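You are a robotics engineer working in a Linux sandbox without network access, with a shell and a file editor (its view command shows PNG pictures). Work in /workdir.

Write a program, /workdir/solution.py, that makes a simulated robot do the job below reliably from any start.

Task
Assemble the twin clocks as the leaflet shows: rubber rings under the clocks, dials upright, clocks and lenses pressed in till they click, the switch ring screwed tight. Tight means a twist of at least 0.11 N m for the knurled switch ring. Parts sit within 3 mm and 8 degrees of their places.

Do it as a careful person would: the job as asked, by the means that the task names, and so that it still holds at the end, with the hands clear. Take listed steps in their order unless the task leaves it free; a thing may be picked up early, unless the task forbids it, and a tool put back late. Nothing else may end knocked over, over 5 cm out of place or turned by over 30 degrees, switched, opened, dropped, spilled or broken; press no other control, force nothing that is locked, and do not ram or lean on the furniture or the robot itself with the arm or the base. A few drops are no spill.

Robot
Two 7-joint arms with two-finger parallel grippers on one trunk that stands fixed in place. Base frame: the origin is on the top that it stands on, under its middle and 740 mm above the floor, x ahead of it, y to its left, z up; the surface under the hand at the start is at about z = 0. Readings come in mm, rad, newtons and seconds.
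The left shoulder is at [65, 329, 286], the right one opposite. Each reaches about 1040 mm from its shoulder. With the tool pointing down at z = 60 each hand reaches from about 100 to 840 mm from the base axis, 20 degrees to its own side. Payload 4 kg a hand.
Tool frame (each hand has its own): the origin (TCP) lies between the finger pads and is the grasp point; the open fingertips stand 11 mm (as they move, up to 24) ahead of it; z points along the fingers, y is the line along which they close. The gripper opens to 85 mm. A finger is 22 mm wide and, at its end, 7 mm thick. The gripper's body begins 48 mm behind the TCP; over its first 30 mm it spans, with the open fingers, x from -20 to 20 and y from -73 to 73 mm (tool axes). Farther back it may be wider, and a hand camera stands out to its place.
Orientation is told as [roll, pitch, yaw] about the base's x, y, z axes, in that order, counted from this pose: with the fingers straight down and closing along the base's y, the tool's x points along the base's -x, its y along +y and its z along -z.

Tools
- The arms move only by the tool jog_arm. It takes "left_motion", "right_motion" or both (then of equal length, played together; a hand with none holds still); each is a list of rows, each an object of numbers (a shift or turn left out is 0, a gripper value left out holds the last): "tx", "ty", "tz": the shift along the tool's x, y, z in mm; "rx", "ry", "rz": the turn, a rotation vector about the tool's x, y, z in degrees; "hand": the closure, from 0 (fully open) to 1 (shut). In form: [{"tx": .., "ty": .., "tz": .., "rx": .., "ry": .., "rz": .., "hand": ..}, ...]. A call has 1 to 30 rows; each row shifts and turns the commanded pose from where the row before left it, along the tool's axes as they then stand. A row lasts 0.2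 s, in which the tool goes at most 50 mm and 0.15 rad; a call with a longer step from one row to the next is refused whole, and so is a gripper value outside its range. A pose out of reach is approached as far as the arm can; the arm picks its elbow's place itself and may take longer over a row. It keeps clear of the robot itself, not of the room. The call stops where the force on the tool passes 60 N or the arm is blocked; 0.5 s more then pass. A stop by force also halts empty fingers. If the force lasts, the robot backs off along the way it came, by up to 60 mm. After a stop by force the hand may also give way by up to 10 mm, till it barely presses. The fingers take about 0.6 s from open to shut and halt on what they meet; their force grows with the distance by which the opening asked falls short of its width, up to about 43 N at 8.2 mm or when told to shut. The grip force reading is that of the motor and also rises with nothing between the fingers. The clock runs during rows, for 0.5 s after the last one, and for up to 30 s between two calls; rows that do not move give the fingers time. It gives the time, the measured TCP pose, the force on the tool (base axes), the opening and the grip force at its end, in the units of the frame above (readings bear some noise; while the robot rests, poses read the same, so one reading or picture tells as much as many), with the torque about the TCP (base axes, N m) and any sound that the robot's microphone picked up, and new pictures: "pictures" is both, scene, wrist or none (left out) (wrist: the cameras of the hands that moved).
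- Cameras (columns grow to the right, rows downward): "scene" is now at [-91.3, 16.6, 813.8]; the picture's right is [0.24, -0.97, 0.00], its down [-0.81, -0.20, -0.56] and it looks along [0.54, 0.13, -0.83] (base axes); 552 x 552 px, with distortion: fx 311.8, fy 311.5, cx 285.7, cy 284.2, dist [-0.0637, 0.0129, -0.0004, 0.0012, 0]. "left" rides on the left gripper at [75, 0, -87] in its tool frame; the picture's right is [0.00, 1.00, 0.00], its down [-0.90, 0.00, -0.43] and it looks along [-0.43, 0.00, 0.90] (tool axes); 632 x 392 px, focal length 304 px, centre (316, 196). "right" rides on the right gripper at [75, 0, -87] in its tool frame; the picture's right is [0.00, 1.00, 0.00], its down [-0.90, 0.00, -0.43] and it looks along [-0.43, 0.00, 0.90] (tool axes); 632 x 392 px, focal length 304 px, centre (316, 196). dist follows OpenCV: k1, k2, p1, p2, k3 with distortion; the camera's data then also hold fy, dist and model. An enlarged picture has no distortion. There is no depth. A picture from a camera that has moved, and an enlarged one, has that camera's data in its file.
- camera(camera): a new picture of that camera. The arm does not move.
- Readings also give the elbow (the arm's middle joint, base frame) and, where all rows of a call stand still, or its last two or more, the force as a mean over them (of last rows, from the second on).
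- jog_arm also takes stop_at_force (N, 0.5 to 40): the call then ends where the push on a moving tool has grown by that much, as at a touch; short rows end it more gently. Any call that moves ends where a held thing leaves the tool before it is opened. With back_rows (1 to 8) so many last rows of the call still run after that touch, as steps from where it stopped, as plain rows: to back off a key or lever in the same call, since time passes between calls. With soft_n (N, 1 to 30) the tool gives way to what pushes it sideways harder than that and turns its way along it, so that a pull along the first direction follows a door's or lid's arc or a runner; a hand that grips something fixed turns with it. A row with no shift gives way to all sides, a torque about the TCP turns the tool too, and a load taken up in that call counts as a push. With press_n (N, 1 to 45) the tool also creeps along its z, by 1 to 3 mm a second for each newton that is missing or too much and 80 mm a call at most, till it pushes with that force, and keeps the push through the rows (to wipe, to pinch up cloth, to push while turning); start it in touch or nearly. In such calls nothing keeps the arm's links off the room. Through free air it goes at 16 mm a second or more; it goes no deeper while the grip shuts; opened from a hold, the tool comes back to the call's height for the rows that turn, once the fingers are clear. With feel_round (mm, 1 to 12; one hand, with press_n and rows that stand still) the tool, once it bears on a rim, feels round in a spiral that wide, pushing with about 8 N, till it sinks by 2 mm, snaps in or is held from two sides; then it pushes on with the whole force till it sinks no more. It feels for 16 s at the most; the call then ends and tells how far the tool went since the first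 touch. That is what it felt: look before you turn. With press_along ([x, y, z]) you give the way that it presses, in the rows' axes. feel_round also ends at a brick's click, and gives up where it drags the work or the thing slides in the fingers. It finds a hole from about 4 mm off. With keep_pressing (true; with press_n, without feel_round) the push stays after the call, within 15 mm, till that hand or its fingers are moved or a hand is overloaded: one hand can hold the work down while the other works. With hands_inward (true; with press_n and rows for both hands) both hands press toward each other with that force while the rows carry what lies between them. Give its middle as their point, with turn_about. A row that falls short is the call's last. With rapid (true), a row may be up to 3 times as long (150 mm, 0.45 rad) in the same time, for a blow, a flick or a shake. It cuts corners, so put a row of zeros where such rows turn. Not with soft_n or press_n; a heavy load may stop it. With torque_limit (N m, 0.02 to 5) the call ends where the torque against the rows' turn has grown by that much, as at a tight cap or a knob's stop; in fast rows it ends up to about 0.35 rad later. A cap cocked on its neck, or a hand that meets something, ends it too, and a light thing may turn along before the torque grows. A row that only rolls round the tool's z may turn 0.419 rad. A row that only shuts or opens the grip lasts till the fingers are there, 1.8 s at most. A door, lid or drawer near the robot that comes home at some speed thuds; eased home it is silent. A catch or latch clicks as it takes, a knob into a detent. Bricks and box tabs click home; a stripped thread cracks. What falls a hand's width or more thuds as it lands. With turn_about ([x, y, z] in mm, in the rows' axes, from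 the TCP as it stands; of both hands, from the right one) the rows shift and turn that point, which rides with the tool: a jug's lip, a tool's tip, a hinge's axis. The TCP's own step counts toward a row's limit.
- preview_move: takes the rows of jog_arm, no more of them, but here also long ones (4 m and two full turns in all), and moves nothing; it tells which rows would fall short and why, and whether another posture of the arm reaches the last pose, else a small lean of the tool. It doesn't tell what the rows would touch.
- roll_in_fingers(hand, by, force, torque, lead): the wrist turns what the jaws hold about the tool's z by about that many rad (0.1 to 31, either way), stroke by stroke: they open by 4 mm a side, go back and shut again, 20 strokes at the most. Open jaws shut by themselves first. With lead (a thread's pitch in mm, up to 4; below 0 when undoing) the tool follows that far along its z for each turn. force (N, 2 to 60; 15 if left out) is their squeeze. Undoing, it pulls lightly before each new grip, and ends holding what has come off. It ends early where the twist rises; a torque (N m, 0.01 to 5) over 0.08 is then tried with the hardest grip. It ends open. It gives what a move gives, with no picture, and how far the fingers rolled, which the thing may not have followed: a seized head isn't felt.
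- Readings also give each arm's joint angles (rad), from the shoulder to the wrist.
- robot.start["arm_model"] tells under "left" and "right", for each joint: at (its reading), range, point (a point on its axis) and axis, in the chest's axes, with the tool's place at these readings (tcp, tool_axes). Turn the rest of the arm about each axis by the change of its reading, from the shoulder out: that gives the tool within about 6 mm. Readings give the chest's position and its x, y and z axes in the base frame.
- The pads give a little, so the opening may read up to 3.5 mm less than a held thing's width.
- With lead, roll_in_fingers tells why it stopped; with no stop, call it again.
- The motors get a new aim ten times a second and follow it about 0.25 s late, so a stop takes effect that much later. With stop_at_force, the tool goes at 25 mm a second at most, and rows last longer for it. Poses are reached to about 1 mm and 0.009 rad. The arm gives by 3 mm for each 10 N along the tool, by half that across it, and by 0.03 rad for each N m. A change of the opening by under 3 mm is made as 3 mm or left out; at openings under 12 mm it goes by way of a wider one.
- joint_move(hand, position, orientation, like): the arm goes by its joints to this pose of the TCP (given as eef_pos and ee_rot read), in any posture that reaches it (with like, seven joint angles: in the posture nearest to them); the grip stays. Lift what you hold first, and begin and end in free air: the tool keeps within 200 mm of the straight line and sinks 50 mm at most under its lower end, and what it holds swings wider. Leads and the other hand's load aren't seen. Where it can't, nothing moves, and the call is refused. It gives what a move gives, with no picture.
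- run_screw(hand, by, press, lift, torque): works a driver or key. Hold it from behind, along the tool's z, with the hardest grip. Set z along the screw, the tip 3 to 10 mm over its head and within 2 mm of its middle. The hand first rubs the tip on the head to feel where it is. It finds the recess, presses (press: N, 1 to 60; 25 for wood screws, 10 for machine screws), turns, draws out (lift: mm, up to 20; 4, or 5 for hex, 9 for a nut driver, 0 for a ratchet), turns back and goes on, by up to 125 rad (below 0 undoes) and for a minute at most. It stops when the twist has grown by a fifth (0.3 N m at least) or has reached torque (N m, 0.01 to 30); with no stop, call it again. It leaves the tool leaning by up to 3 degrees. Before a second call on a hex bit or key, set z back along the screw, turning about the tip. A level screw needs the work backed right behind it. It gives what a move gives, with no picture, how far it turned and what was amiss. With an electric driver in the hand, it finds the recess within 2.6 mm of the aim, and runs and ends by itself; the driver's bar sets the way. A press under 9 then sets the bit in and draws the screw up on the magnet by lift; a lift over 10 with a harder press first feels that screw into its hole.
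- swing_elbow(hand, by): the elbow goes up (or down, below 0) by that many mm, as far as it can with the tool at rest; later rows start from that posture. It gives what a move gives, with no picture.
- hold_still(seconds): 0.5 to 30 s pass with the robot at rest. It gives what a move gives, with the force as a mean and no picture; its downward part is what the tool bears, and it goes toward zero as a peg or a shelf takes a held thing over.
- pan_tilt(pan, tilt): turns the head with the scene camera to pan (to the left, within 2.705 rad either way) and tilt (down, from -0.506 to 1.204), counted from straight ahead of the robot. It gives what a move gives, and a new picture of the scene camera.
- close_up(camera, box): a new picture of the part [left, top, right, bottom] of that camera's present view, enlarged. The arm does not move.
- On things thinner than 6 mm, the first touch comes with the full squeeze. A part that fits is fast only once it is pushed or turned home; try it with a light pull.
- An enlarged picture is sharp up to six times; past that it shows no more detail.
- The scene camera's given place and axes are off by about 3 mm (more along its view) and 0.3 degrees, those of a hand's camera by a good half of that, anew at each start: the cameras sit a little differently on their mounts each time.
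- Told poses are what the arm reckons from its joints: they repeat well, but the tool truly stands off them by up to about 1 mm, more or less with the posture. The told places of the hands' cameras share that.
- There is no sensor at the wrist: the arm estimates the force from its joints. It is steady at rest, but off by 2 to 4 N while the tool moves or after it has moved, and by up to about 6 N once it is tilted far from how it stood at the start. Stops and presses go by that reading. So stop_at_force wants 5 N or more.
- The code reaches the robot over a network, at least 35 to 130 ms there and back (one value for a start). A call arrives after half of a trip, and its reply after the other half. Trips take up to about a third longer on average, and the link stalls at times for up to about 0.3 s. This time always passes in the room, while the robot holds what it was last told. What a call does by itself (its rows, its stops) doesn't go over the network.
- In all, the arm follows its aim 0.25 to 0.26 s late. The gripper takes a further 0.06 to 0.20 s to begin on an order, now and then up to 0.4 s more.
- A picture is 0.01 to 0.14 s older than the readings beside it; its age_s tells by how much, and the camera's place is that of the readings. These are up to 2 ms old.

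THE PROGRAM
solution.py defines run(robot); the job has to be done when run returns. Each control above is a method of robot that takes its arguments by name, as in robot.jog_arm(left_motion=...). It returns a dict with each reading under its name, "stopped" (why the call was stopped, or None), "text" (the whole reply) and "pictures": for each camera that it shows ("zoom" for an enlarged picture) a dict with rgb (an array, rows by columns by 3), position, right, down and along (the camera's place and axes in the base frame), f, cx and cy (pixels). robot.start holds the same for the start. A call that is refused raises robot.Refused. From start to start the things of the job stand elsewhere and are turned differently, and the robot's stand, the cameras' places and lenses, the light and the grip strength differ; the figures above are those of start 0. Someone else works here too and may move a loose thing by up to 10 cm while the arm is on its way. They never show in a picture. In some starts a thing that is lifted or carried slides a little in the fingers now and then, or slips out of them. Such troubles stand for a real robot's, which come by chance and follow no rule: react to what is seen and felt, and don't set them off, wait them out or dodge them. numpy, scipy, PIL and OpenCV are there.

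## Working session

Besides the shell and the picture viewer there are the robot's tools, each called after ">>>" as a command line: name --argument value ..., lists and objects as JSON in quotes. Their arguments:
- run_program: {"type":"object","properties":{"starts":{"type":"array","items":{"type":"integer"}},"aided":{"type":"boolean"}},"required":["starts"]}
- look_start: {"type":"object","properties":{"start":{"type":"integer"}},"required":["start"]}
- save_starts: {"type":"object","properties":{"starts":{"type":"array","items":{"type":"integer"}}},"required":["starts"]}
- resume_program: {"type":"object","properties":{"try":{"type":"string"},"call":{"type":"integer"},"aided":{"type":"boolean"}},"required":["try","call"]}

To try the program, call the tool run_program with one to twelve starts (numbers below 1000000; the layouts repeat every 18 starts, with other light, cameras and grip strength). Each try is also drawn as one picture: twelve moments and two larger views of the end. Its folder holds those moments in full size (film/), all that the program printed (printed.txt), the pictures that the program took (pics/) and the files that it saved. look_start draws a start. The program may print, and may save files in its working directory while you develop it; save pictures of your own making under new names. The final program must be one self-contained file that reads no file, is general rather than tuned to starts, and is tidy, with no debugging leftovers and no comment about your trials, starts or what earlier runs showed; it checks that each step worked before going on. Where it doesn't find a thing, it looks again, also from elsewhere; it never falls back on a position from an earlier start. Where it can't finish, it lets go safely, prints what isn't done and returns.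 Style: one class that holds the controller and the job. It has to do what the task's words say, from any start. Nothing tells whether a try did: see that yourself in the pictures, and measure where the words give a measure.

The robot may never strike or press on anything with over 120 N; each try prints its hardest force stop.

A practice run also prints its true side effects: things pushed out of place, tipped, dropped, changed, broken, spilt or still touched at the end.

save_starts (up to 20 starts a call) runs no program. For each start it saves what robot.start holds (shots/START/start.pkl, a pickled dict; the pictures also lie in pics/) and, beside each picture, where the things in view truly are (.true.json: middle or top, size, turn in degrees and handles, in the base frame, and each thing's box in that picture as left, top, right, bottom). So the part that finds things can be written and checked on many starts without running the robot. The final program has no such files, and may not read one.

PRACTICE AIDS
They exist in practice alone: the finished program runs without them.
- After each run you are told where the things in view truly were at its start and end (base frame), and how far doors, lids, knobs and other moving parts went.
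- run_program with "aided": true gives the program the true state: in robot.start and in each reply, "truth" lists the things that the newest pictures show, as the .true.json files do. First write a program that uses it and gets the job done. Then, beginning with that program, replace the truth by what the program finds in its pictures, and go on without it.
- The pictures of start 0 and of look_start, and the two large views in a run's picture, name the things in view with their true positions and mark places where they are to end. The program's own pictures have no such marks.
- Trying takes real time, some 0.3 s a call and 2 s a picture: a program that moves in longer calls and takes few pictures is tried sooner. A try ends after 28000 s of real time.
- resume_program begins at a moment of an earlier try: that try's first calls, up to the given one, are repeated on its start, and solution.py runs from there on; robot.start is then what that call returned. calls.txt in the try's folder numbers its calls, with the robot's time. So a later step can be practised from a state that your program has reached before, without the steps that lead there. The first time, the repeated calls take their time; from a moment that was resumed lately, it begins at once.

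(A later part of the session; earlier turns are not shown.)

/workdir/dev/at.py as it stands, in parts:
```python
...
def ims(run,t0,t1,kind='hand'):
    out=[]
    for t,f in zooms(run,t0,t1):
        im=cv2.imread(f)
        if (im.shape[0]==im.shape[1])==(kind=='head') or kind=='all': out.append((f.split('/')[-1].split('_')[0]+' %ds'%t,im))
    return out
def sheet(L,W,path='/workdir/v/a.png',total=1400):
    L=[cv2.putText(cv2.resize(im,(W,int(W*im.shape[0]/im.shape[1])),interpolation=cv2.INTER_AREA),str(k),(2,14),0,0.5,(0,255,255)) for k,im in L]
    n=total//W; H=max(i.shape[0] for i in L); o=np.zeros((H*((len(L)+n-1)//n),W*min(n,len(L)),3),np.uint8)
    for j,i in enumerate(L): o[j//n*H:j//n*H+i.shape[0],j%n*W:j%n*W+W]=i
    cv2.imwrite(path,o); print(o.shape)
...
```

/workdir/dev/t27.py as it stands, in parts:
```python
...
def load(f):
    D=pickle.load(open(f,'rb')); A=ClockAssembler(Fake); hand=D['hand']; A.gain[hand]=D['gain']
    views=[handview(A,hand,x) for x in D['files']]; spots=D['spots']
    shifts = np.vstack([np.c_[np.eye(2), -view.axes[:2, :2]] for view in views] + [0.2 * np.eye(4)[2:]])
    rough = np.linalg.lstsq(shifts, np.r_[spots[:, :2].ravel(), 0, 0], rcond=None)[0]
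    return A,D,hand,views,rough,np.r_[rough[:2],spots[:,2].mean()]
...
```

```bash
cd /workdir; grep -c hold_still runs/056_*/calls.txt; for r in 056_start90038 056_start90036; do echo == $r; cat runs/$r/printed.txt; grep -n "hold_still" runs/$r/calls.txt; done; sed -n 1,5p runs/056_start90038/calls.txt | cut -c1-250; cat dev/at.py
```

```text
runs/056_start90036/calls.txt:2
runs/056_start90037/calls.txt:0
runs/056_start90038/calls.txt:0
runs/056_start90039/calls.txt:0
runs/056_start90040/calls.txt:0
runs/056_start90041/calls.txt:0
runs/056_start90042/calls.txt:0
runs/056_start90043/calls.txt:0
runs/056_start90044/calls.txt:2
runs/056_start90045/calls.txt:0
== 056_start90038
The twin clocks are assembled.
== 056_start90036
The twin clocks are assembled.
247:247 317.7 s hold_still
340:340 505.6 s hold_still
1 0.1 s preview_move
2 3.2 s jog_arm
3 3.4 s preview_move
4 5.9 s jog_arm
5 7.1 s pan_tilt
"""python at.py RUN T0 T1 WIDTH [all]: contact sheet of pictures taken between two robot times"""
import sys,glob,cv2,numpy as np
def zooms(run,t0,t1):
    T=[float(l.split()[1]) for l in open(f'/workdir/runs/{run}/calls.txt') if l.strip().endswith('close_up')]
    F=sorted(glob.glob(f'/workdir/runs/{run}/pics/*_zoom.png'),key=lambda f:int(f.split('/')[-1].split('_')[0]))
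    return [(t,f) for t,f in zip(T,F) if t0<=t<=t1]
def ims(run,t0,t1,kind='hand'):
    out=[]
    for t,f in zooms(run,t0,t1):
        im=cv2.imread(f)
        if (im.shape[0]==im.shape[1])==(kind=='head') or kind=='all': out.append((f.split('/')[-1].split('_')[0]+' %ds'%t,im))
    return out
def sheet(L,W,path='/workdir/v/a.png',total=1400):
    L=[cv2.putText(cv2.resize(im,(W,int(W*im.shape[0]/im.shape[1])),interpolation=cv2.INTER_AREA),str(k),(2,14),0,0.5,(0,255,255)) for k,im in L]
    n=total//W; H=max(i.shape[0] for i in L); o=np.zeros((H*((len(L)+n-1)//n),W*min(n,len(L)),3),np.uint8)
    for j,i in enumerate(L): o[j//n*H:j//n*H+i.shape[0],j%n*W:j%n*W+W]=i
    cv2.imwrite(path,o); print(o.shape)
if __name__=='__main__':
    sheet(ims(sys.argv[1],float(sys.argv[2]),float(sys.argv[3]),*sys.argv[5:6]),int(sys.argv[4]))
```

View /workdir/runs/056_start90038/film.png

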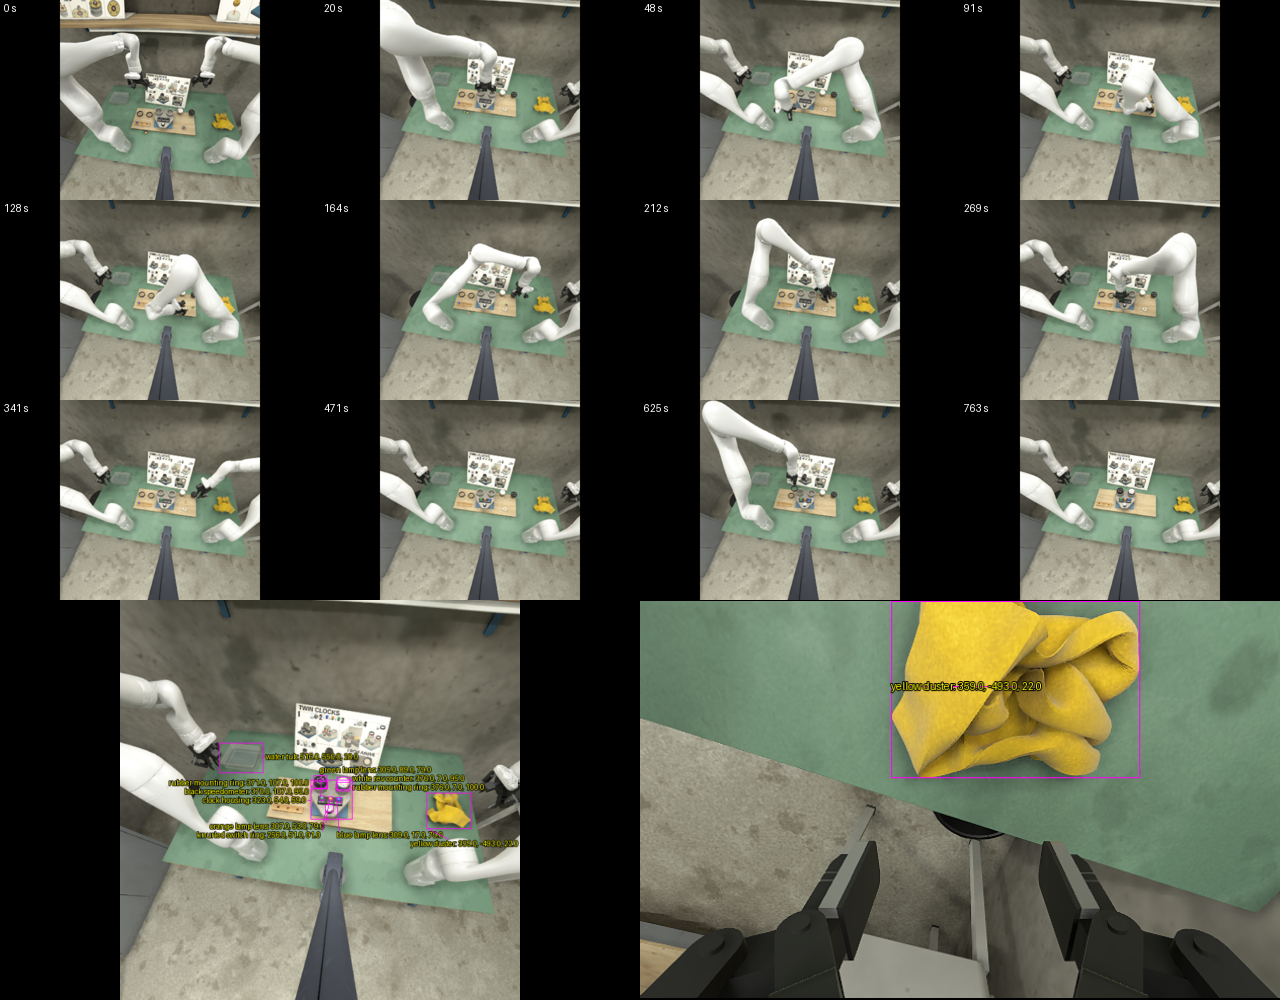

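```bash
cd /workdir/dev; python at.py 056_start90038 30 480 170 all; ls ../runs/056_start90038/pics | head -20; awk '{print $2,$4}' ../runs/056_start90038/calls.txt | grep -v "preview\|close_up\|jog_arm" | tr '\n' ';'
```

```text
(1700, 1360, 3)
000_left.json
000_left.png
000_right.json
000_right.png
000_scene.json
000_scene.png
006_scene.json
006_scene.png
007_zoom.json
007_zoom.png
008_zoom.json
008_zoom.png
012_zoom.json
012_zoom.png
015_zoom.json
015_zoom.png
019_zoom.json
019_zoom.png
025_zoom.json
025_zoom.png
7.1 pan_tilt;548.8 roll_in_fingers;593.6 roll_in_fingers;
```

View /workdir/v/a.png

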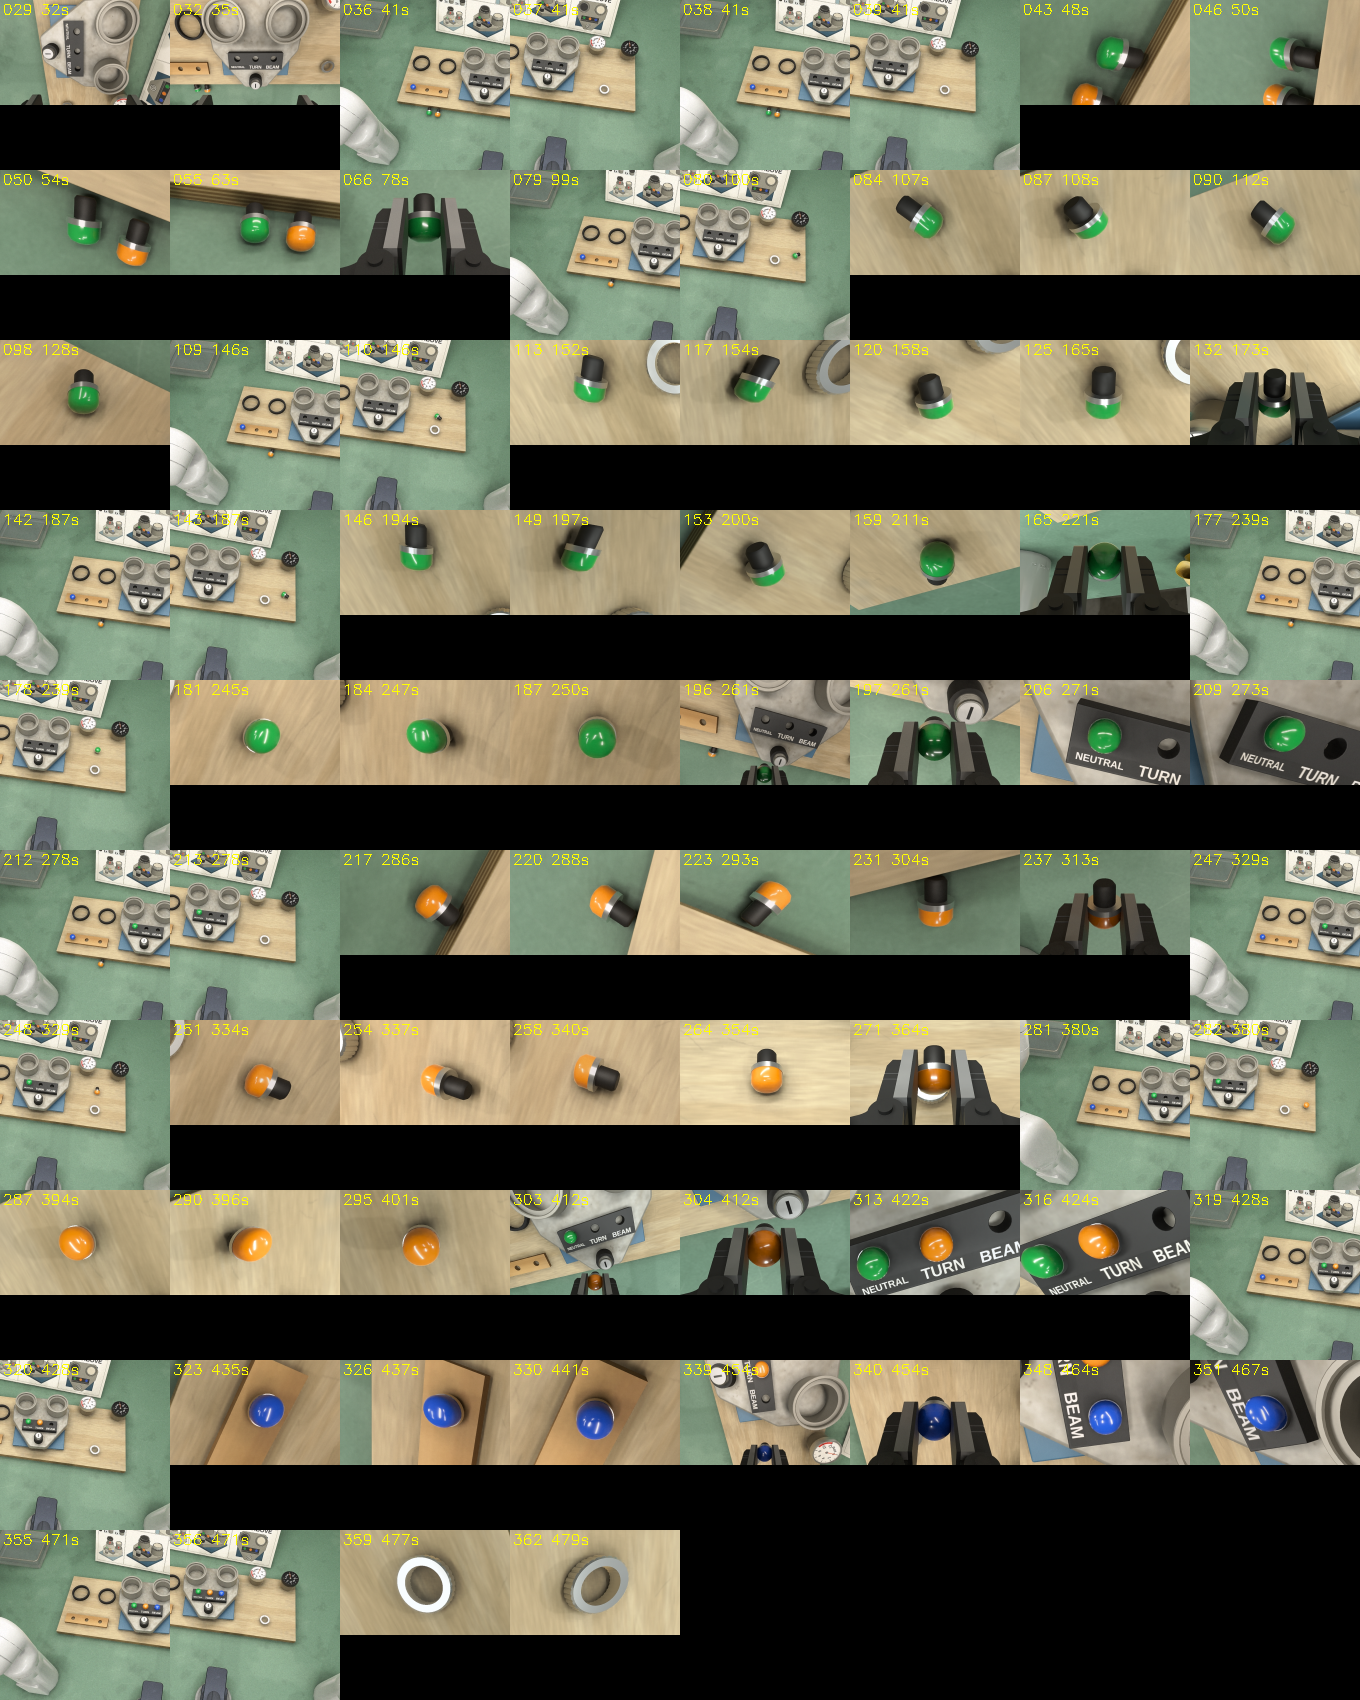

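```bash
cd /workdir/dev; python at.py 056_start90038 470 640 280 all; awk '$2>470 && $2<612' ../runs/056_start90038/calls.txt | grep -v preview | awk '{print $1,$2,$4}' | tr '\n' ';'
```

```text
(1120, 1400, 3)
315 470.9 jog_arm;316 471.1 close_up;317 471.2 close_up;319 477.7 jog_arm;320 477.8 close_up;322 479.3 jog_arm;323 479.4 close_up;324 481.6 jog_arm;326 482.9 jog_arm;327 483.0 close_up;328 483.9 jog_arm;329 487.3 jog_arm;330 489.0 jog_arm;331 490.0 jog_arm;332 491.6 jog_arm;334 494.7 jog_arm;335 494.8 close_up;336 495.0 close_up;337 496.8 jog_arm;338 498.4 jog_arm;339 501.0 jog_arm;340 548.8 roll_in_fingers;341 593.6 roll_in_fingers;342 594.9 jog_arm;343 596.1 jog_arm;345 597.0 jog_arm;346 597.1 close_up;348 598.6 jog_arm;349 598.7 close_up;351 603.4 jog_arm;352 603.4 close_up;353 603.6 close_up;355 607.2 jog_arm;356 607.3 close_up;358 610.1 jog_arm;359 610.2 close_up;
```

View /workdir/v/a.png

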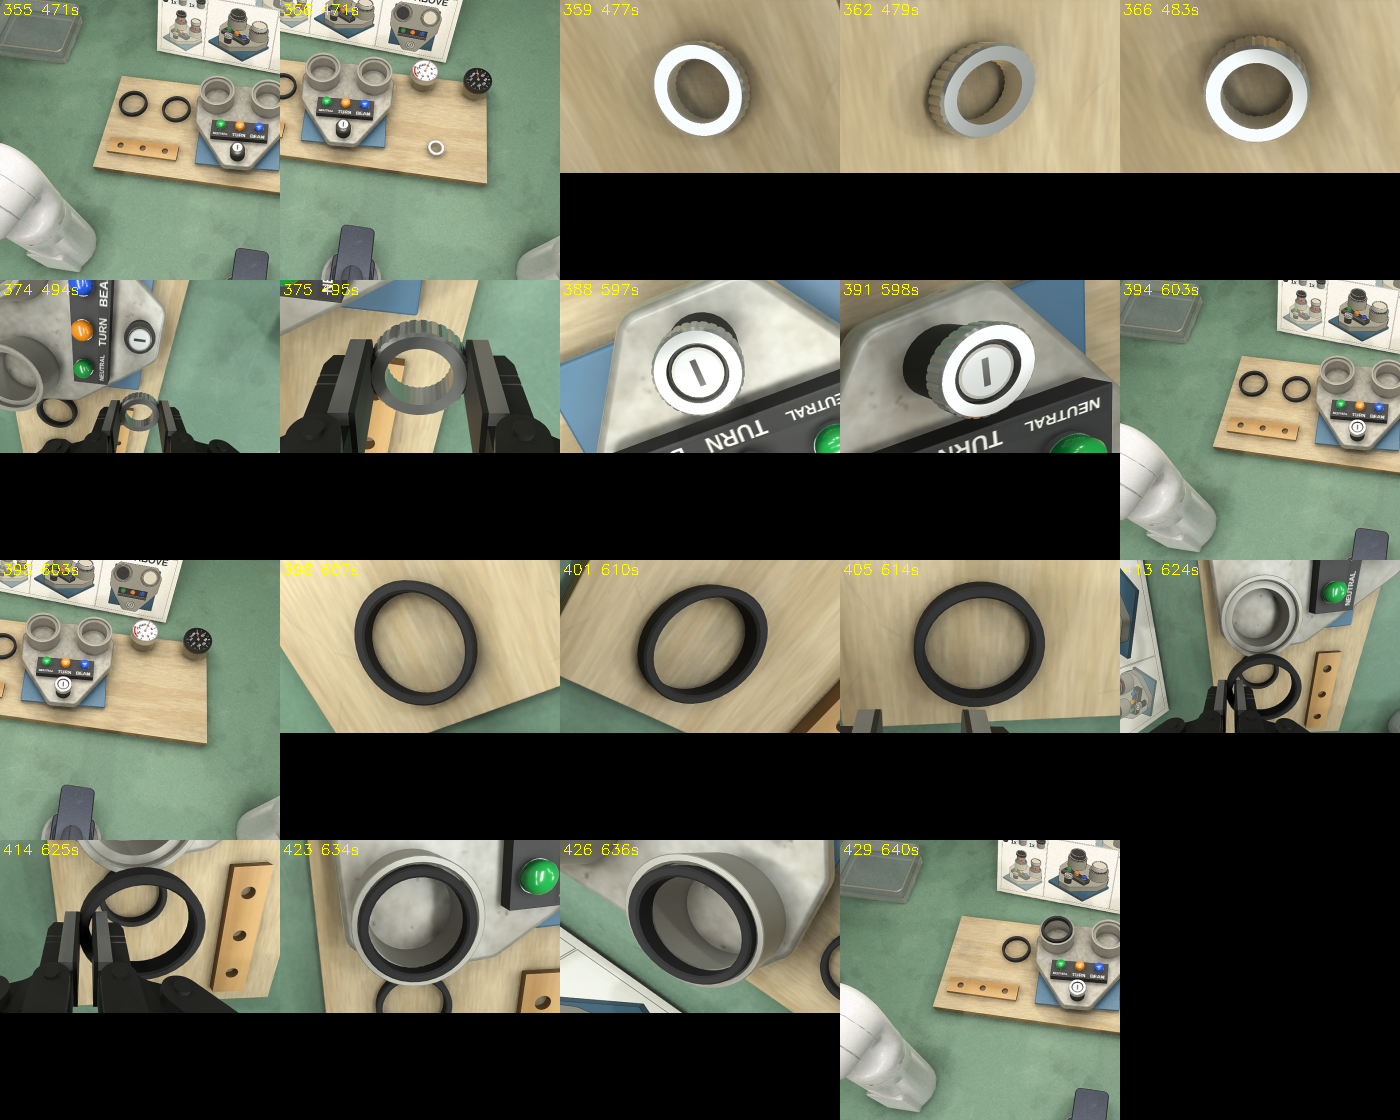

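```bash
cd /workdir/dev; cat > t61.py <<'EOF'
from at import *
run=sys.argv[1]
L=ims(run,0,9999,'head')
L=[(k,im) for k,im in L]
ref=None
for k,im in L[2:][1::2]:
    g=cv2.cvtColor(im,cv2.COLOR_BGR2GRAY).astype(np.float32); h=g.shape[0]
    box=(slice(int(.22*h),int(.62*h)),slice(int(.07*h),int(.42*h)))
    if ref is None: ref=g
    print(k,np.round(cv2.phaseCorrelate(ref[box].copy(),g[box].copy())[0],1), im.shape)
EOF
python t61.py 056_start90038
```

```text
037 41s [0.  0.5] (552, 552, 3)
039 41s [2.6 2.4] (552, 552, 3)
080 100s [2.6 2.4] (552, 552, 3)
110 146s [2.6 2.4] (552, 552, 3)
143 187s [2.6 2.4] (552, 552, 3)
178 239s [2.7 2.4] (552, 552, 3)
213 278s [2.6 2.4] (552, 552, 3)
248 329s [2.6 2.4] (552, 552, 3)
282 380s [ 2.3 -1.3] (552, 552, 3)
320 428s [ 2.4 -1.4] (552, 552, 3)
356 471s [ 2.4 -1.4] (552, 552, 3)
395 603s [ 2.1 -1.6] (552, 552, 3)
430 640s [ 2.1 -1.6] (552, 552, 3)
465 681s [ 2.1 -1.5] (552, 552, 3)
501 722s [ 2.2 -1.9] (552, 552, 3)
```

```bash
cd /workdir/dev; awk '$2>326 && $2<382' ../runs/056_start90038/calls.txt | awk '{print $1,$2,$4}' | tr '\n' ';'; ls ../runs/056_start90038/film; python - <<'EOF'
import json,glob,numpy as np
for n in (251,254,258,264,271):
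    d=json.load(open(f'/workdir/runs/056_start90038/pics/{n:03d}_zoom.json'))
    print(n,{k:(np.round(v,2).tolist() if not isinstance(v,(str,dict)) else v) for k,v in d.items() if k in('position','along','right','down')})
EOF
python - <<'EOF'
import sys; sys.path.insert(0,'/workdir/dev')
from at import *
sheet([x for x in ims('056_start90038',328,397,'all')],460)
EOF
```

```text
214 329.1 jog_arm;215 329.2 close_up;216 329.3 close_up;217 331.6 preview_move;218 334.8 jog_arm;219 334.8 close_up;220 335.0 preview_move;221 337.1 jog_arm;222 337.2 close_up;223 338.8 preview_move;224 340.8 jog_arm;225 340.9 close_up;226 344.9 preview_move;227 347.3 jog_arm;228 348.3 jog_arm;229 348.4 preview_move;230 354.2 jog_arm;231 354.3 close_up;232 355.2 jog_arm;233 359.9 jog_arm;234 361.1 jog_arm;235 362.2 jog_arm;236 364.0 jog_arm;237 364.1 close_up;238 364.6 preview_move;239 368.8 jog_arm;240 370.0 jog_arm;241 371.9 jog_arm;242 372.9 jog_arm;243 374.5 jog_arm;244 374.6 preview_move;245 380.3 jog_arm;246 380.4 close_up;247 380.5 close_up;00_0s.png
01_20s.png
02_48s.png
03_91s.png
04_128s.png
05_164s.png
06_212s.png
07_269s.png
08_341s.png
09_471s.png
10_625s.png
11_763s.png
251 {'position': [261.5, -131.5, 226.4], 'right': [0.94, 0.34, -0.0], 'down': [0.31, -0.85, 0.43], 'along': [0.14, -0.4, -0.9]}
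254 {'position': [418.0, -76.7, 201.5], 'right': [0.94, 0.34, 0.0], 'down': [0.31, -0.85, 0.43], 'along': [0.14, -0.4, -0.9]}
258 {'position': [366.3, -185.9, 218.2], 'right': [0.94, 0.34, -0.01], 'down': [0.34, -0.94, 0.07], 'along': [0.02, -0.06, -1.0]}
264 {'position': [206.4, -133.7, 217.3], 'right': [0.0, -1.0, 0.0], 'down': [-0.88, -0.0, -0.48], 'along': [0.48, -0.0, -0.88]}
271 {'position': [203.9, -134.2, 229.3], 'right': [-0.0, -1.0, -0.01], 'down': [-0.88, 0.0, -0.48], 'along': [0.48, 0.01, -0.88]}
(1840, 1380, 3)
```

View /workdir/v/a.png

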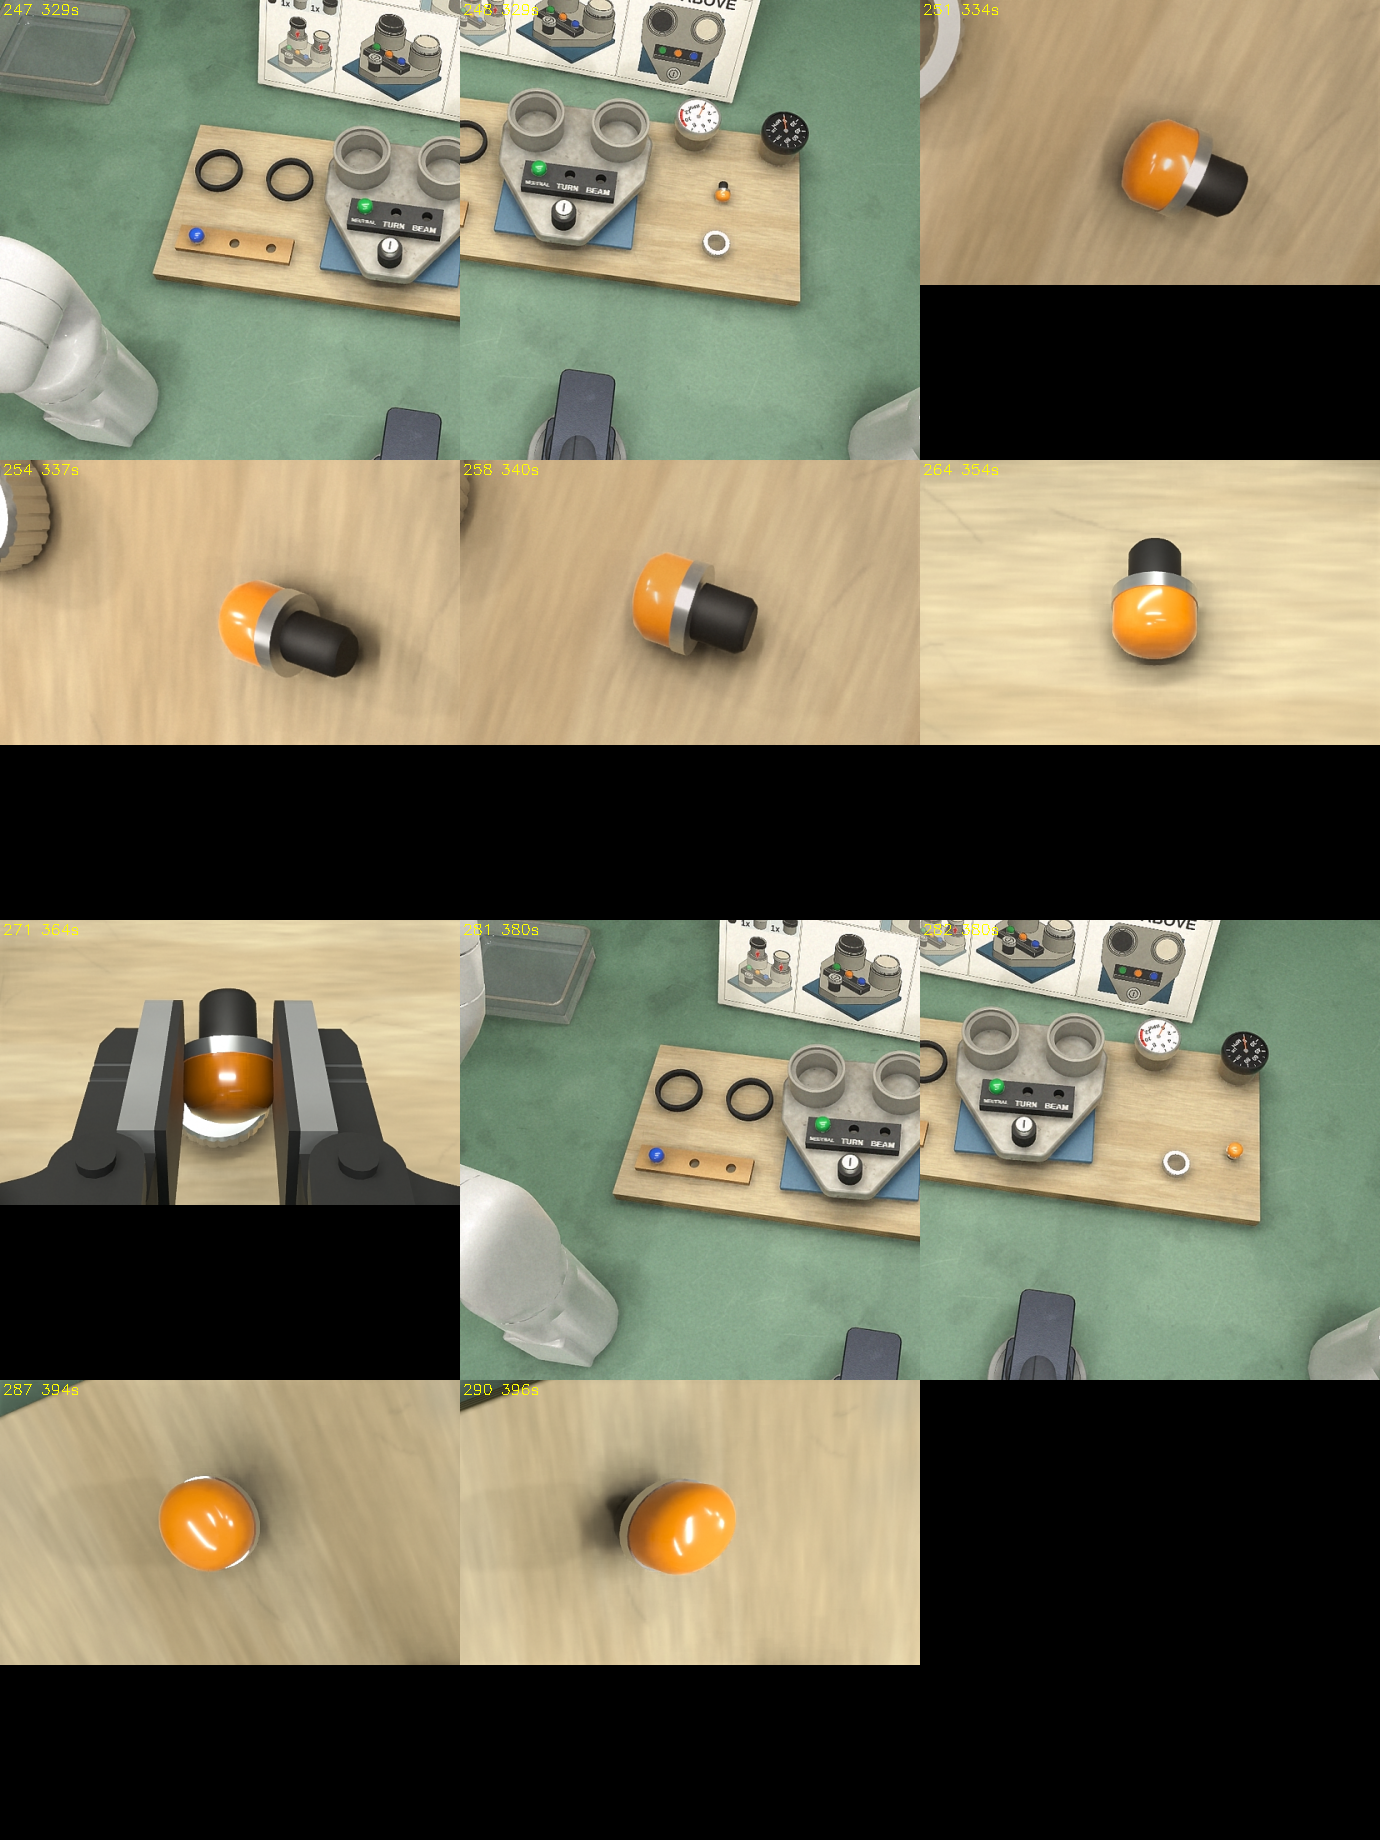

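```bash
cd /workdir; cat src/10_motion.py
```

```text
    # ------------------------------------------------------------------ arms

    def pose(self, hand):
        rotation = Rotation.from_euler("xyz", self.state[hand + "_ee_rot"]).as_matrix()
        return np.array(self.state[hand + "_eef_pos"], float), rotation @ TOOL_DOWN

    def width(self, hand):
        return self.state[hand + "_width"]

    def jog(self, hand, rows, **options):
        """Moves a hand, and listens for a part that snaps in or pops out again."""
        self.state = self.robot.jog_arm(**{hand + "_motion": rows}, **options)
        sounds = " ".join(line for line in self.state["text"].splitlines() if line.startswith("heard"))
        self.clicked = (self.clicked or "snap" in sounds) and "pop" not in sounds
        return self.state

    def open_to(self, hand, width):
        self.jog(hand, [{"hand": float(np.clip(1 - width / FULL_OPENING, 0, 1))}])

    @staticmethod
    def line(start, end, step=45.0, long_way=False):
        """Poses from start (left out) to end, straight, in steps that one row may take."""
        (p0, r0), (p1, r1) = start, end
        lean = Rotation.from_matrix(swing(UP, r0.T @ r1[:, 2]))
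        rest = lean.as_matrix().T @ r0.T @ r1
        spin = np.arctan2(rest[1, 0], rest[0, 0])
        if long_way:
            spin -= np.copysign(2 * np.pi, spin)
        angle = np.hypot(lean.magnitude(), spin)
        count = max(1, int(np.ceil(max(np.linalg.norm(p1 - p0) / step, angle / 0.14) - 1e-6)))
        return [(p0 + (p1 - p0) * t, r0 @ turn(lean.as_rotvec(), t) @ turn(UP, spin * t))
                for t in np.arange(1, count + 1) / count]

    def rows(self, hand, path):
        rows = []
        for (p0, r0), (p1, r1) in zip([self.pose(hand)] + path, path):
            step = np.r_[r0.T @ (p1 - p0), Rotation.from_matrix(r0.T @ r1).as_rotvec() / DEG]
            rows.append(dict(zip(("tx", "ty", "tz", "rx", "ry", "rz"), map(float, step))))
        return rows

    def shortfall(self, hand, path):
        """What the robot objects to in a path; empty if all of it is in reach."""
        keep = np.unique(np.linspace(0, len(path) - 1, min(len(path), 30)).round().astype(int))
        try:
            reply = self.robot.preview_move(**{hand + "_motion": self.rows(hand, [path[i] for i in keep])})
        except self.robot.Refused as refusal:
            return str(refusal)
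        return reply["text"] if "fall short" in reply["text"] else ""

    def follow(self, hand, path, **options):
        """Runs along a path; tells whether the robot stopped on the way."""
        rows = self.rows(hand, [pose for a, b in zip([self.pose(hand)] + path, path) for pose in self.line(a, b, 48)])
        for first in range(0, len(rows), 30):
            if self.jog(hand, rows[first:first + 30], **options)["stopped"]:
                return True
        return False

    def glide(self, hand, path):
        """Runs along a path on which nothing should be met."""
        if self.follow(hand, path):
            raise Setback(f"the {hand} arm was stopped on its way: {self.state['stopped']}")

    def move(self, hand, position, rotation=None, step=45.0, **options):
        start = self.pose(hand)
        end = (np.asarray(position, float), start[1] if rotation is None else rotation)
        return self.follow(hand, self.line(start, end, step), **options)

    def feel_towards(self, hand, position, rotation, step=45.0):
        """Goes on till a touch stops the tool twice at one place; tells how far short it ends."""
        touched = None
        for force in (8, 10, 10, 10):
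            stopped = self.move(hand, position, rotation, step, stop_at_force=force)
            here = self.pose(hand)[0]
            if stopped: log("   touch", here - position, self.state[hand + "_contact_force"], self.state["stopped"][:150])  # DEBUG
            if "left the tool" in (self.state["stopped"] or ""):
                raise Setback("the part has slipped out of the fingers")
            if not stopped or touched is not None and np.linalg.norm(here - touched) < 1:
                break
            touched, step = here, 2.0
        return float(np.linalg.norm(here - position))

    def forward(self, hand, joints):
        """Tool pose, joint axes and points on them for some joint angles."""
        model = self.robot.start["arm_model"][hand]
        rotation, shift = np.eye(3), np.array(self.robot.start["chest position"], float)
        axes, points = [], []
        for axis, point, angle in zip(np.array(model["axis"]), np.array(model["point"]), joints - model["at"]):
            axes.append(rotation @ axis)
            points.append(rotation @ point + shift)
            rotation = rotation @ cv2.Rodrigues(unit(axis) * angle)[0]
            shift = points[-1] - rotation @ point
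        tool = rotation @ np.array(model["tool_axes"]).T
        return rotation @ model["tcp"] + shift, tool, np.array(axes), np.array(points)

    def postures(self, hand, position, rotation):
        """Joint angles that reach a pose, those with a high elbow and far from their ends first."""
        low, high = np.array(self.robot.start["arm_model"][hand]["range"]).T
        found = []
        for shoulder, bend, wrist in itertools.product((0.0, 0.8, 1.8), (0.8, -0.8), (-1.5, 1.5)):
            joints = np.array([shoulder, 0.3, 0.0, 1.9, 0.0, bend, wrist])
            for count in range(60):
                tcp, tool, axes, points = self.forward(hand, joints)
                error = np.r_[(position - tcp) / 300, cv2.Rodrigues(rotation @ tool.T)[0].ravel()]
                jacobian = np.vstack([np.cross(axes, tcp - points).T / 300, axes.T])
                inverse = jacobian.T @ np.linalg.inv(jacobian @ jacobian.T + 2e-3 * np.eye(6))
                wish = -((2 * joints - low - high) / (high - low)) ** 5
                wish[:3] += np.cross(axes[:3], points[3] - points[:3])[:, 2] / 1200
                change = inverse @ error + (np.eye(7) - inverse @ jacobian) @ wish * (count < 50) * 0.4
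                joints = np.clip(joints + change * min(1, 0.4 / (np.abs(change).max() + 1e-9)), low, high)
            room = np.minimum(joints - low, high - joints)[[0, 1, 2, 4, 5, 6]].min()
            if np.linalg.norm(error) < 0.015 and points[3][2] > 280:
                found.append((min(room, 0.9) + points[3][2] / 600, joints))
        return [joints for _, joints in sorted(found, key=lambda entry: -entry[0])]

    @staticmethod
    def reach_margin(hand, position, rotation):
        """A quick guess, in mm, of how well the arm's links can take up a pose."""
        wrist = position - WRIST_TO_TCP * rotation[:, 2] - SHOULDER[hand]
        distance = np.linalg.norm(wrist)
        margin = min(distance - 250, 722 - distance)
        if margin < 0:
            return margin
        along = (UPPER_ARM ** 2 - FOREARM ** 2 + distance ** 2) / (2 * distance)
        side = unit(np.cross(wrist, UP + 1e-6))
        swivel = np.linspace(-1.1, 1.1, 7)[:, None]
        outward = np.cos(swivel) * np.cross(side, wrist / distance) + np.sin(swivel) * side
        elbows = wrist / distance * along + outward * np.sqrt(UPPER_ARM ** 2 - along ** 2)
        bend = np.arccos(np.clip((wrist - elbows) @ rotation[:, 2] / FOREARM, -1, 1)).min()
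        return min(margin, (1.95 - bend) * 200)

    @staticmethod
    def finger_points(width):
        """Points on the outside of both pads, in the tool's frame."""
        return np.array([(x, side * (width / 2 + depth), tip_reach(width) - back)
                         for x in np.linspace(-PAD_HALF_WIDTH, PAD_HALF_WIDTH, 5) for side in (1, -1)
                         for back, thickness in FINGER_THICKNESS.items() for depth in (0, thickness)])

    @staticmethod
    def finger_hulls(width):
        """Convex bodies, in the tool's frame, that hold the fingers."""
        tip = tip_reach(width)
        pad, knuckle = [(12, 8, tip + 1), (12, 11, tip - 38)], [(15, 14, tip - 36), (21, 34, -48)]
        return [np.array([(x, side * (width / 2 + y), z) for half, out, z in piece
                          for x in (-half, half) for y in (-0.5, out)])
                for side in (1, -1) for piece in (pad, knuckle)]

    @staticmethod
    def hand_points(width):
        """Points on the outside of the knuckles, the hand, its camera and the wrist."""
        tip = tip_reach(width)
        knuckles = [(x * half, y * (width / 2 + out), z)
                    for half, out, z in ((14, 12, tip - 38), (14, 22, tip - 55), (20, 31, -48), (20, 31, -78))
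                    for x in (-1, 0, 1) for y in (-1, -0.5, 0, 0.5, 1)]
        wrist = [point for back in (*range(80, 152, 9), *range(152, 330, 24)) for point in
                 circle(0, 0, -back, np.interp(back, (80, 145, 320), (38, 47, 55)), 24 if back < 152 else 12)]
        camera = list(itertools.product((55, 90), (-22, 0, 22), (-75, -110)))
        camera += list(itertools.product((78,), (-46, 0, 46), (-145, -175)))
        return np.array(knuckles + wrist + camera, float)

    @staticmethod
    def load_points(grip):
        return SHAPES[grip.name].corners[::3] @ swing(UP, grip.axis).T * 1.05 + grip.centre

    def tool_points(self, width, grip=None):
        load = [self.load_points(grip)] if grip else []
        return np.vstack([self.finger_points(width), self.hand_points(width)] + load)

    def holding(self, hand):
        return self.grip if self.grip and self.grip.hand == hand else None

    def height_at(self, points, heights=None):
        cells = ((points[..., :2] - MAP_ORIGIN) / MAP_CELL).round().astype(int)
        cells = np.clip(cells, 0, np.array(MAP_SHAPE) - 1)
        return (self.heights if heights is None else heights)[cells[..., 0], cells[..., 1]]

    def clearance(self, path, points, heights):
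        """The least room, along a path, of some tool points over a map."""
        world = np.concatenate([points @ rotation.T + position for position, rotation in path])
        return float((world[:, 2] - self.height_at(world, heights)).min())

    def headroom(self, path):
        """The least room, along a path, between the wrist and the wall or the shelf on it."""
        wrists = np.array([position - WRIST_TO_TCP * rotation[:, 2] for position, rotation in path])
        room = np.maximum(SHELF_FRONT - wrists[:, 0], SHELF_UNDERSIDE - wrists[:, 2])
        if self.board is not None:
            room = np.minimum(room, WALL_BEHIND_BOARD - (wrists - [*self.board[:2], 0]) @ heading(self.board[2]))
        return float(room.min() - WRIST_RADIUS)

    def round_the_housing(self, first, last, step, long_way):
        """Like a line, but bent so that what is carried does not hang over the housing's recesses."""
        path = self.line(first, last, 0.7 * step, long_way)
        start, end = (complex(*(position[:2] - self.housing[:2])) for position, _ in (first, last))
        shares = np.arange(1, len(path) + 1) / len(path)
        spots = start * (end / start) ** shares
        spots *= np.maximum(1, SKIRTING_RADIUS * np.sqrt(np.abs(np.sin(np.pi * shares))) / np.abs(spots))
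        return [(np.r_[self.housing[:2] + [spot.real, spot.imag], position[2]], rotation)
                for spot, (position, rotation) in zip(spots, path)]

    def by_the_lane(self, first, last, step, long_way):
        """Like a line, but along the open lane with the tool upright."""
        lane = [(np.r_[OPEN_LANE, p[1:]], swing(r[:, 2], -UP) @ r) for p, r in (first, last)]
        return self.line(first, lane[0], step) + self.line(*lane, step, long_way) + self.line(lane[1], last, step)

    def routes(self, hand, goal):
        """Ways through free air to a pose, the best first."""
        start, load = self.pose(hand), self.holding(hand)
        points = self.tool_points(self.width(hand), load)
        step = 30.0 if load else 45.0
        ways = [self.round_the_housing] * bool(load) + [self.line, self.by_the_lane]
        for way, long_way in itertools.product(ways, (False, True)):
            for level in (0, 130, 160, 195, 240, 300):
                first, last = ((np.r_[p[:2], max(p[2], level)], r) for p, r in (start, goal))
                across = way(first, last, step, long_way)
                if (self.clearance(across, points, self.airspace) >= HEADWAY
                        and self.headroom([first] + across) >= min(self.headroom([start]), 0) - 4):
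                    rise = self.line(start, first, step) if first[0][2] > start[0][2] else []
                    sink = self.line(last, goal, step) if last[0][2] > goal[0][2] else []
                    yield rise + across + sink
                    break

    def change_posture(self, hand, goal):
        """High over the bench, goes by the joints into a posture that suits the goal."""
        postures = self.postures(hand, *goal)[:2]
        position = self.pose(hand)[0]
        if not postures:
            return
        self.move(hand, np.r_[position[:2], max(position[2], 190)])
        self.move(hand, [290, position[1], 230])
        if self.pose(hand)[0][2] < 200 or self.pose(hand)[0][0] > 330:
            return
        stage = [290 + min(0, WRIST_TO_TCP * goal[1][0, 2]) / 2, goal[0][1], 240]
        angles = Rotation.from_matrix(turn(UP, 1e-4) @ turn([1, 0, 0], 1e-4) @ goal[1] @ TOOL_DOWN).as_euler("xyz")
        for joints in postures:
            try:
                self.state = self.robot.joint_move(hand=hand, position=list(map(float, stage)),
                                                   orientation=angles.tolist(), like=joints.tolist())
                return
            except self.robot.Refused:
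                log("joint move refused")
                continue

    def travel(self, hand, position, rotation, then=(), insist=True):
        """Goes through free air to a pose from which the poses in `then` are in reach too."""
        goal = (np.asarray(position, float), rotation)
        onward = [pose for a, b in zip([goal, *then], then) for pose in self.line(a, b)]
        for changed in (False, True):
            objections = []
            for path in self.routes(hand, goal):
                objections.append(self.shortfall(hand, path + onward))
                if not objections[-1]:
                    self.glide(hand, path)
                    return True
                if "no clear posture" in objections[-1]:
                    return False
            if changed or not insist or not objections:
                return False
            self.change_posture(hand, goal)

    def park(self, hand):
        """Takes a hand out to its side, unfolding a shoulder that has gone over the top."""
        goal = (PARKING[hand], turn(UP, SIDE[hand] * 70 * DEG) @ TOOL_DOWN)
        if np.linalg.norm(self.pose(hand)[0] - goal[0]) > 30:
            if max(self.state[hand + "_joint angles"][:2]) < 0:
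                self.change_posture(hand, goal)
                log("unfold", hand, self.state[hand + "_joint angles"])
            if not self.travel(hand, *goal):
                position = self.pose(hand)[0]
                self.move(hand, [OPEN_LANE, position[1], max(position[2], 200)])

    def use(self, hand):
        """Clears the bench for one hand."""
        self.park("left" if hand == "right" else "right")
```

```bash
cd /workdir; cat > probe.py <<'EOF'
import numpy as np
def run(robot):
    r = robot.hold_still(seconds=0.5)
    for h in ("left", "right"):
        print(h, *[np.round(r[h + k], 2).tolist() for k in ("_eef_pos", "_ee_rot", "_joint angles", "_elbow", "_contact_force")])
    robot.camera(camera="scene")
EOF
cp probe.py solution.py
```

```text
(no output)
```

>>> resume_program --try "056_start90038" --call 243

```text
start 90038: the program ran to its end; ended at 376 s after 2 calls; force stops 0; side effects: none; picture: runs/057_start90038/film.png
truly, at the start (base frame, mm): clock housing middle [319.0, 50.0, 59.0], turned -90.0 degrees; rubber mounting ring middle [361.0, 285.0, 24.0], turned -90.0 degrees; rubber mounting ring middle [361.0, 193.0, 24.0], turned -90.0 degrees; green lamp lens middle [195.0, 220.0, 9.0], turned 99.0 degrees; orange lamp lens middle [193.0, 191.0, 9.0], turned -89.0 degrees; blue lamp lens middle [261.0, 285.0, 30.0], turned -90.0 degrees; black speedometer middle [410.0, -200.0, 42.0], turned 141.0 degrees; white rev counter middle [415.0, -94.0, 42.0], turned 116.0 degrees; knurled switch ring middle [266.0, -130.0, 23.0], turned -90.0 degrees; clocks leaflet middle [598.0, 56.0, 133.0], turned -95.0 degrees; clock parts board middle [321.0, 50.0, 13.0], turned -90.0 degrees; yellow duster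 middle [359.0, -493.0, 22.0], its own corners [[418.0, -470.0, 5.0], [465.0, -534.0, 17.0], [309.0, -435.0, 43.0], [354.0, -403.0, 1.0]], 20% lying open
truly, at the end (base frame, mm): clock housing middle [323.0, 54.0, 59.0], turned -87.0 degrees; rubber mounting ring middle [361.0, 285.0, 24.0], turned -90.0 degrees; rubber mounting ring middle [361.0, 193.0, 24.0], turned -90.0 degrees; green lamp lens middle [305.0, 89.0, 79.0], turned -136.0 degrees; orange lamp lens middle [289.0, -196.0, 30.0], turned 5.0 degrees; blue lamp lens middle [261.0, 285.0, 30.0], turned -90.0 degrees; black speedometer middle [410.0, -200.0, 42.0], turned 141.0 degrees; white rev counter middle [415.0, -94.0, 42.0], turned 116.0 degrees; knurled switch ring middle [266.0, -130.0, 23.0], turned -90.0 degrees; yellow duster middle [359.0, -493.0, 22.0], its own corners [[418.0, -470.0, 5.0], [465.0, -534.0, 17.0], [309.0, -435.0, 43.0], [354.0, -403.0, 1.0]], 20% lying open; clock parts board middle [321.0, 50.0, 13.0], turned -90.0 degrees; clocks leaflet middle [598.0, 56.0, 133.0], turned -95.0 degrees
left [311.2, -117.0, 116.6] [-0.0, -0.71, -1.83] [0.04, 0.93, -1.03, 2.0, 0.59, 0.22, -2.55] [394.0, 326.1, 542.2] [-3.5, -0.5, -1.0]
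right [349.7, -560.0, 180.3] [0.0, 0.0, -1.22] [-1.48, 0.6, -1.2, 1.92, 0.64, 1.08, 1.93] [70.9, -564.1, 636.0] [0.3, -0.2, 0.0]
```

>>> resume_program --try "056_start90038" --call 236

```text
start 90038: the program ran to its end; ended at 365 s after 2 calls; force stops 0; side effects: orange lens is still touched; picture: runs/058_start90038/film.png
truly, at the start (base frame, mm): clock housing middle [319.0, 50.0, 59.0], turned -90.0 degrees; rubber mounting ring middle [361.0, 285.0, 24.0], turned -90.0 degrees; rubber mounting ring middle [361.0, 193.0, 24.0], turned -90.0 degrees; green lamp lens middle [195.0, 220.0, 9.0], turned 99.0 degrees; orange lamp lens middle [193.0, 191.0, 9.0], turned -89.0 degrees; blue lamp lens middle [261.0, 285.0, 30.0], turned -90.0 degrees; black speedometer middle [410.0, -200.0, 42.0], turned 141.0 degrees; white rev counter middle [415.0, -94.0, 42.0], turned 116.0 degrees; knurled switch ring middle [266.0, -130.0, 23.0], turned -90.0 degrees; clocks leaflet middle [598.0, 56.0, 133.0], turned -95.0 degrees; clock parts board middle [321.0, 50.0, 13.0], turned -90.0 degrees; yellow duster middle [359.0, -493.0, 22.0], its own corners [[418.0, -470.0, 5.0], [465.0, -534.0, 17.0], [309.0, -435.0, 43.0], [354.0, -403.0, 1.0]], 20% lying open
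truly, at the end (base frame, mm): clock housing middle [319.0, 50.0, 59.0], turned -90.0 degrees; rubber mounting ring middle [361.0, 285.0, 24.0], turned -90.0 degrees; rubber mounting ring middle [361.0, 193.0, 24.0], turned -90.0 degrees; orange lamp lens middle [250.0, -134.0, 101.0], turned -90.0 degrees; black speedometer middle [410.0, -200.0, 42.0], turned 141.0 degrees; white rev counter middle [415.0, -94.0, 42.0], turned 116.0 degrees; knurled switch ring middle [266.0, -130.0, 23.0], turned -90.0 degrees; yellow duster middle [359.0, -493.0, 22.0], its own corners [[418.0, -470.0, 5.0], [465.0, -534.0, 17.0], [309.0, -435.0, 43.0], [354.0, -403.0, 1.0]], 20% lying open; clock parts board middle [321.0, 50.0, 13.0], turned -90.0 degrees; clocks leaflet middle [598.0, 56.0, 133.0], turned -95.0 degrees
left [232.2, -134.0, 117.5] [-0.01, 0.95, 3.13] [1.79, 0.83, 0.08, 1.77, 1.05, 1.08, -2.51] [-3.0, 24.0, 567.9] [0.3, 1.1, 0.2]
right [349.7, -560.0, 180.2] [0.0, 0.0, -1.22] [-1.48, 0.6, -1.2, 1.92, 0.64, 1.08, 1.93] [71.1, -563.9, 636.0] [0.2, 0.0, -0.1]
```

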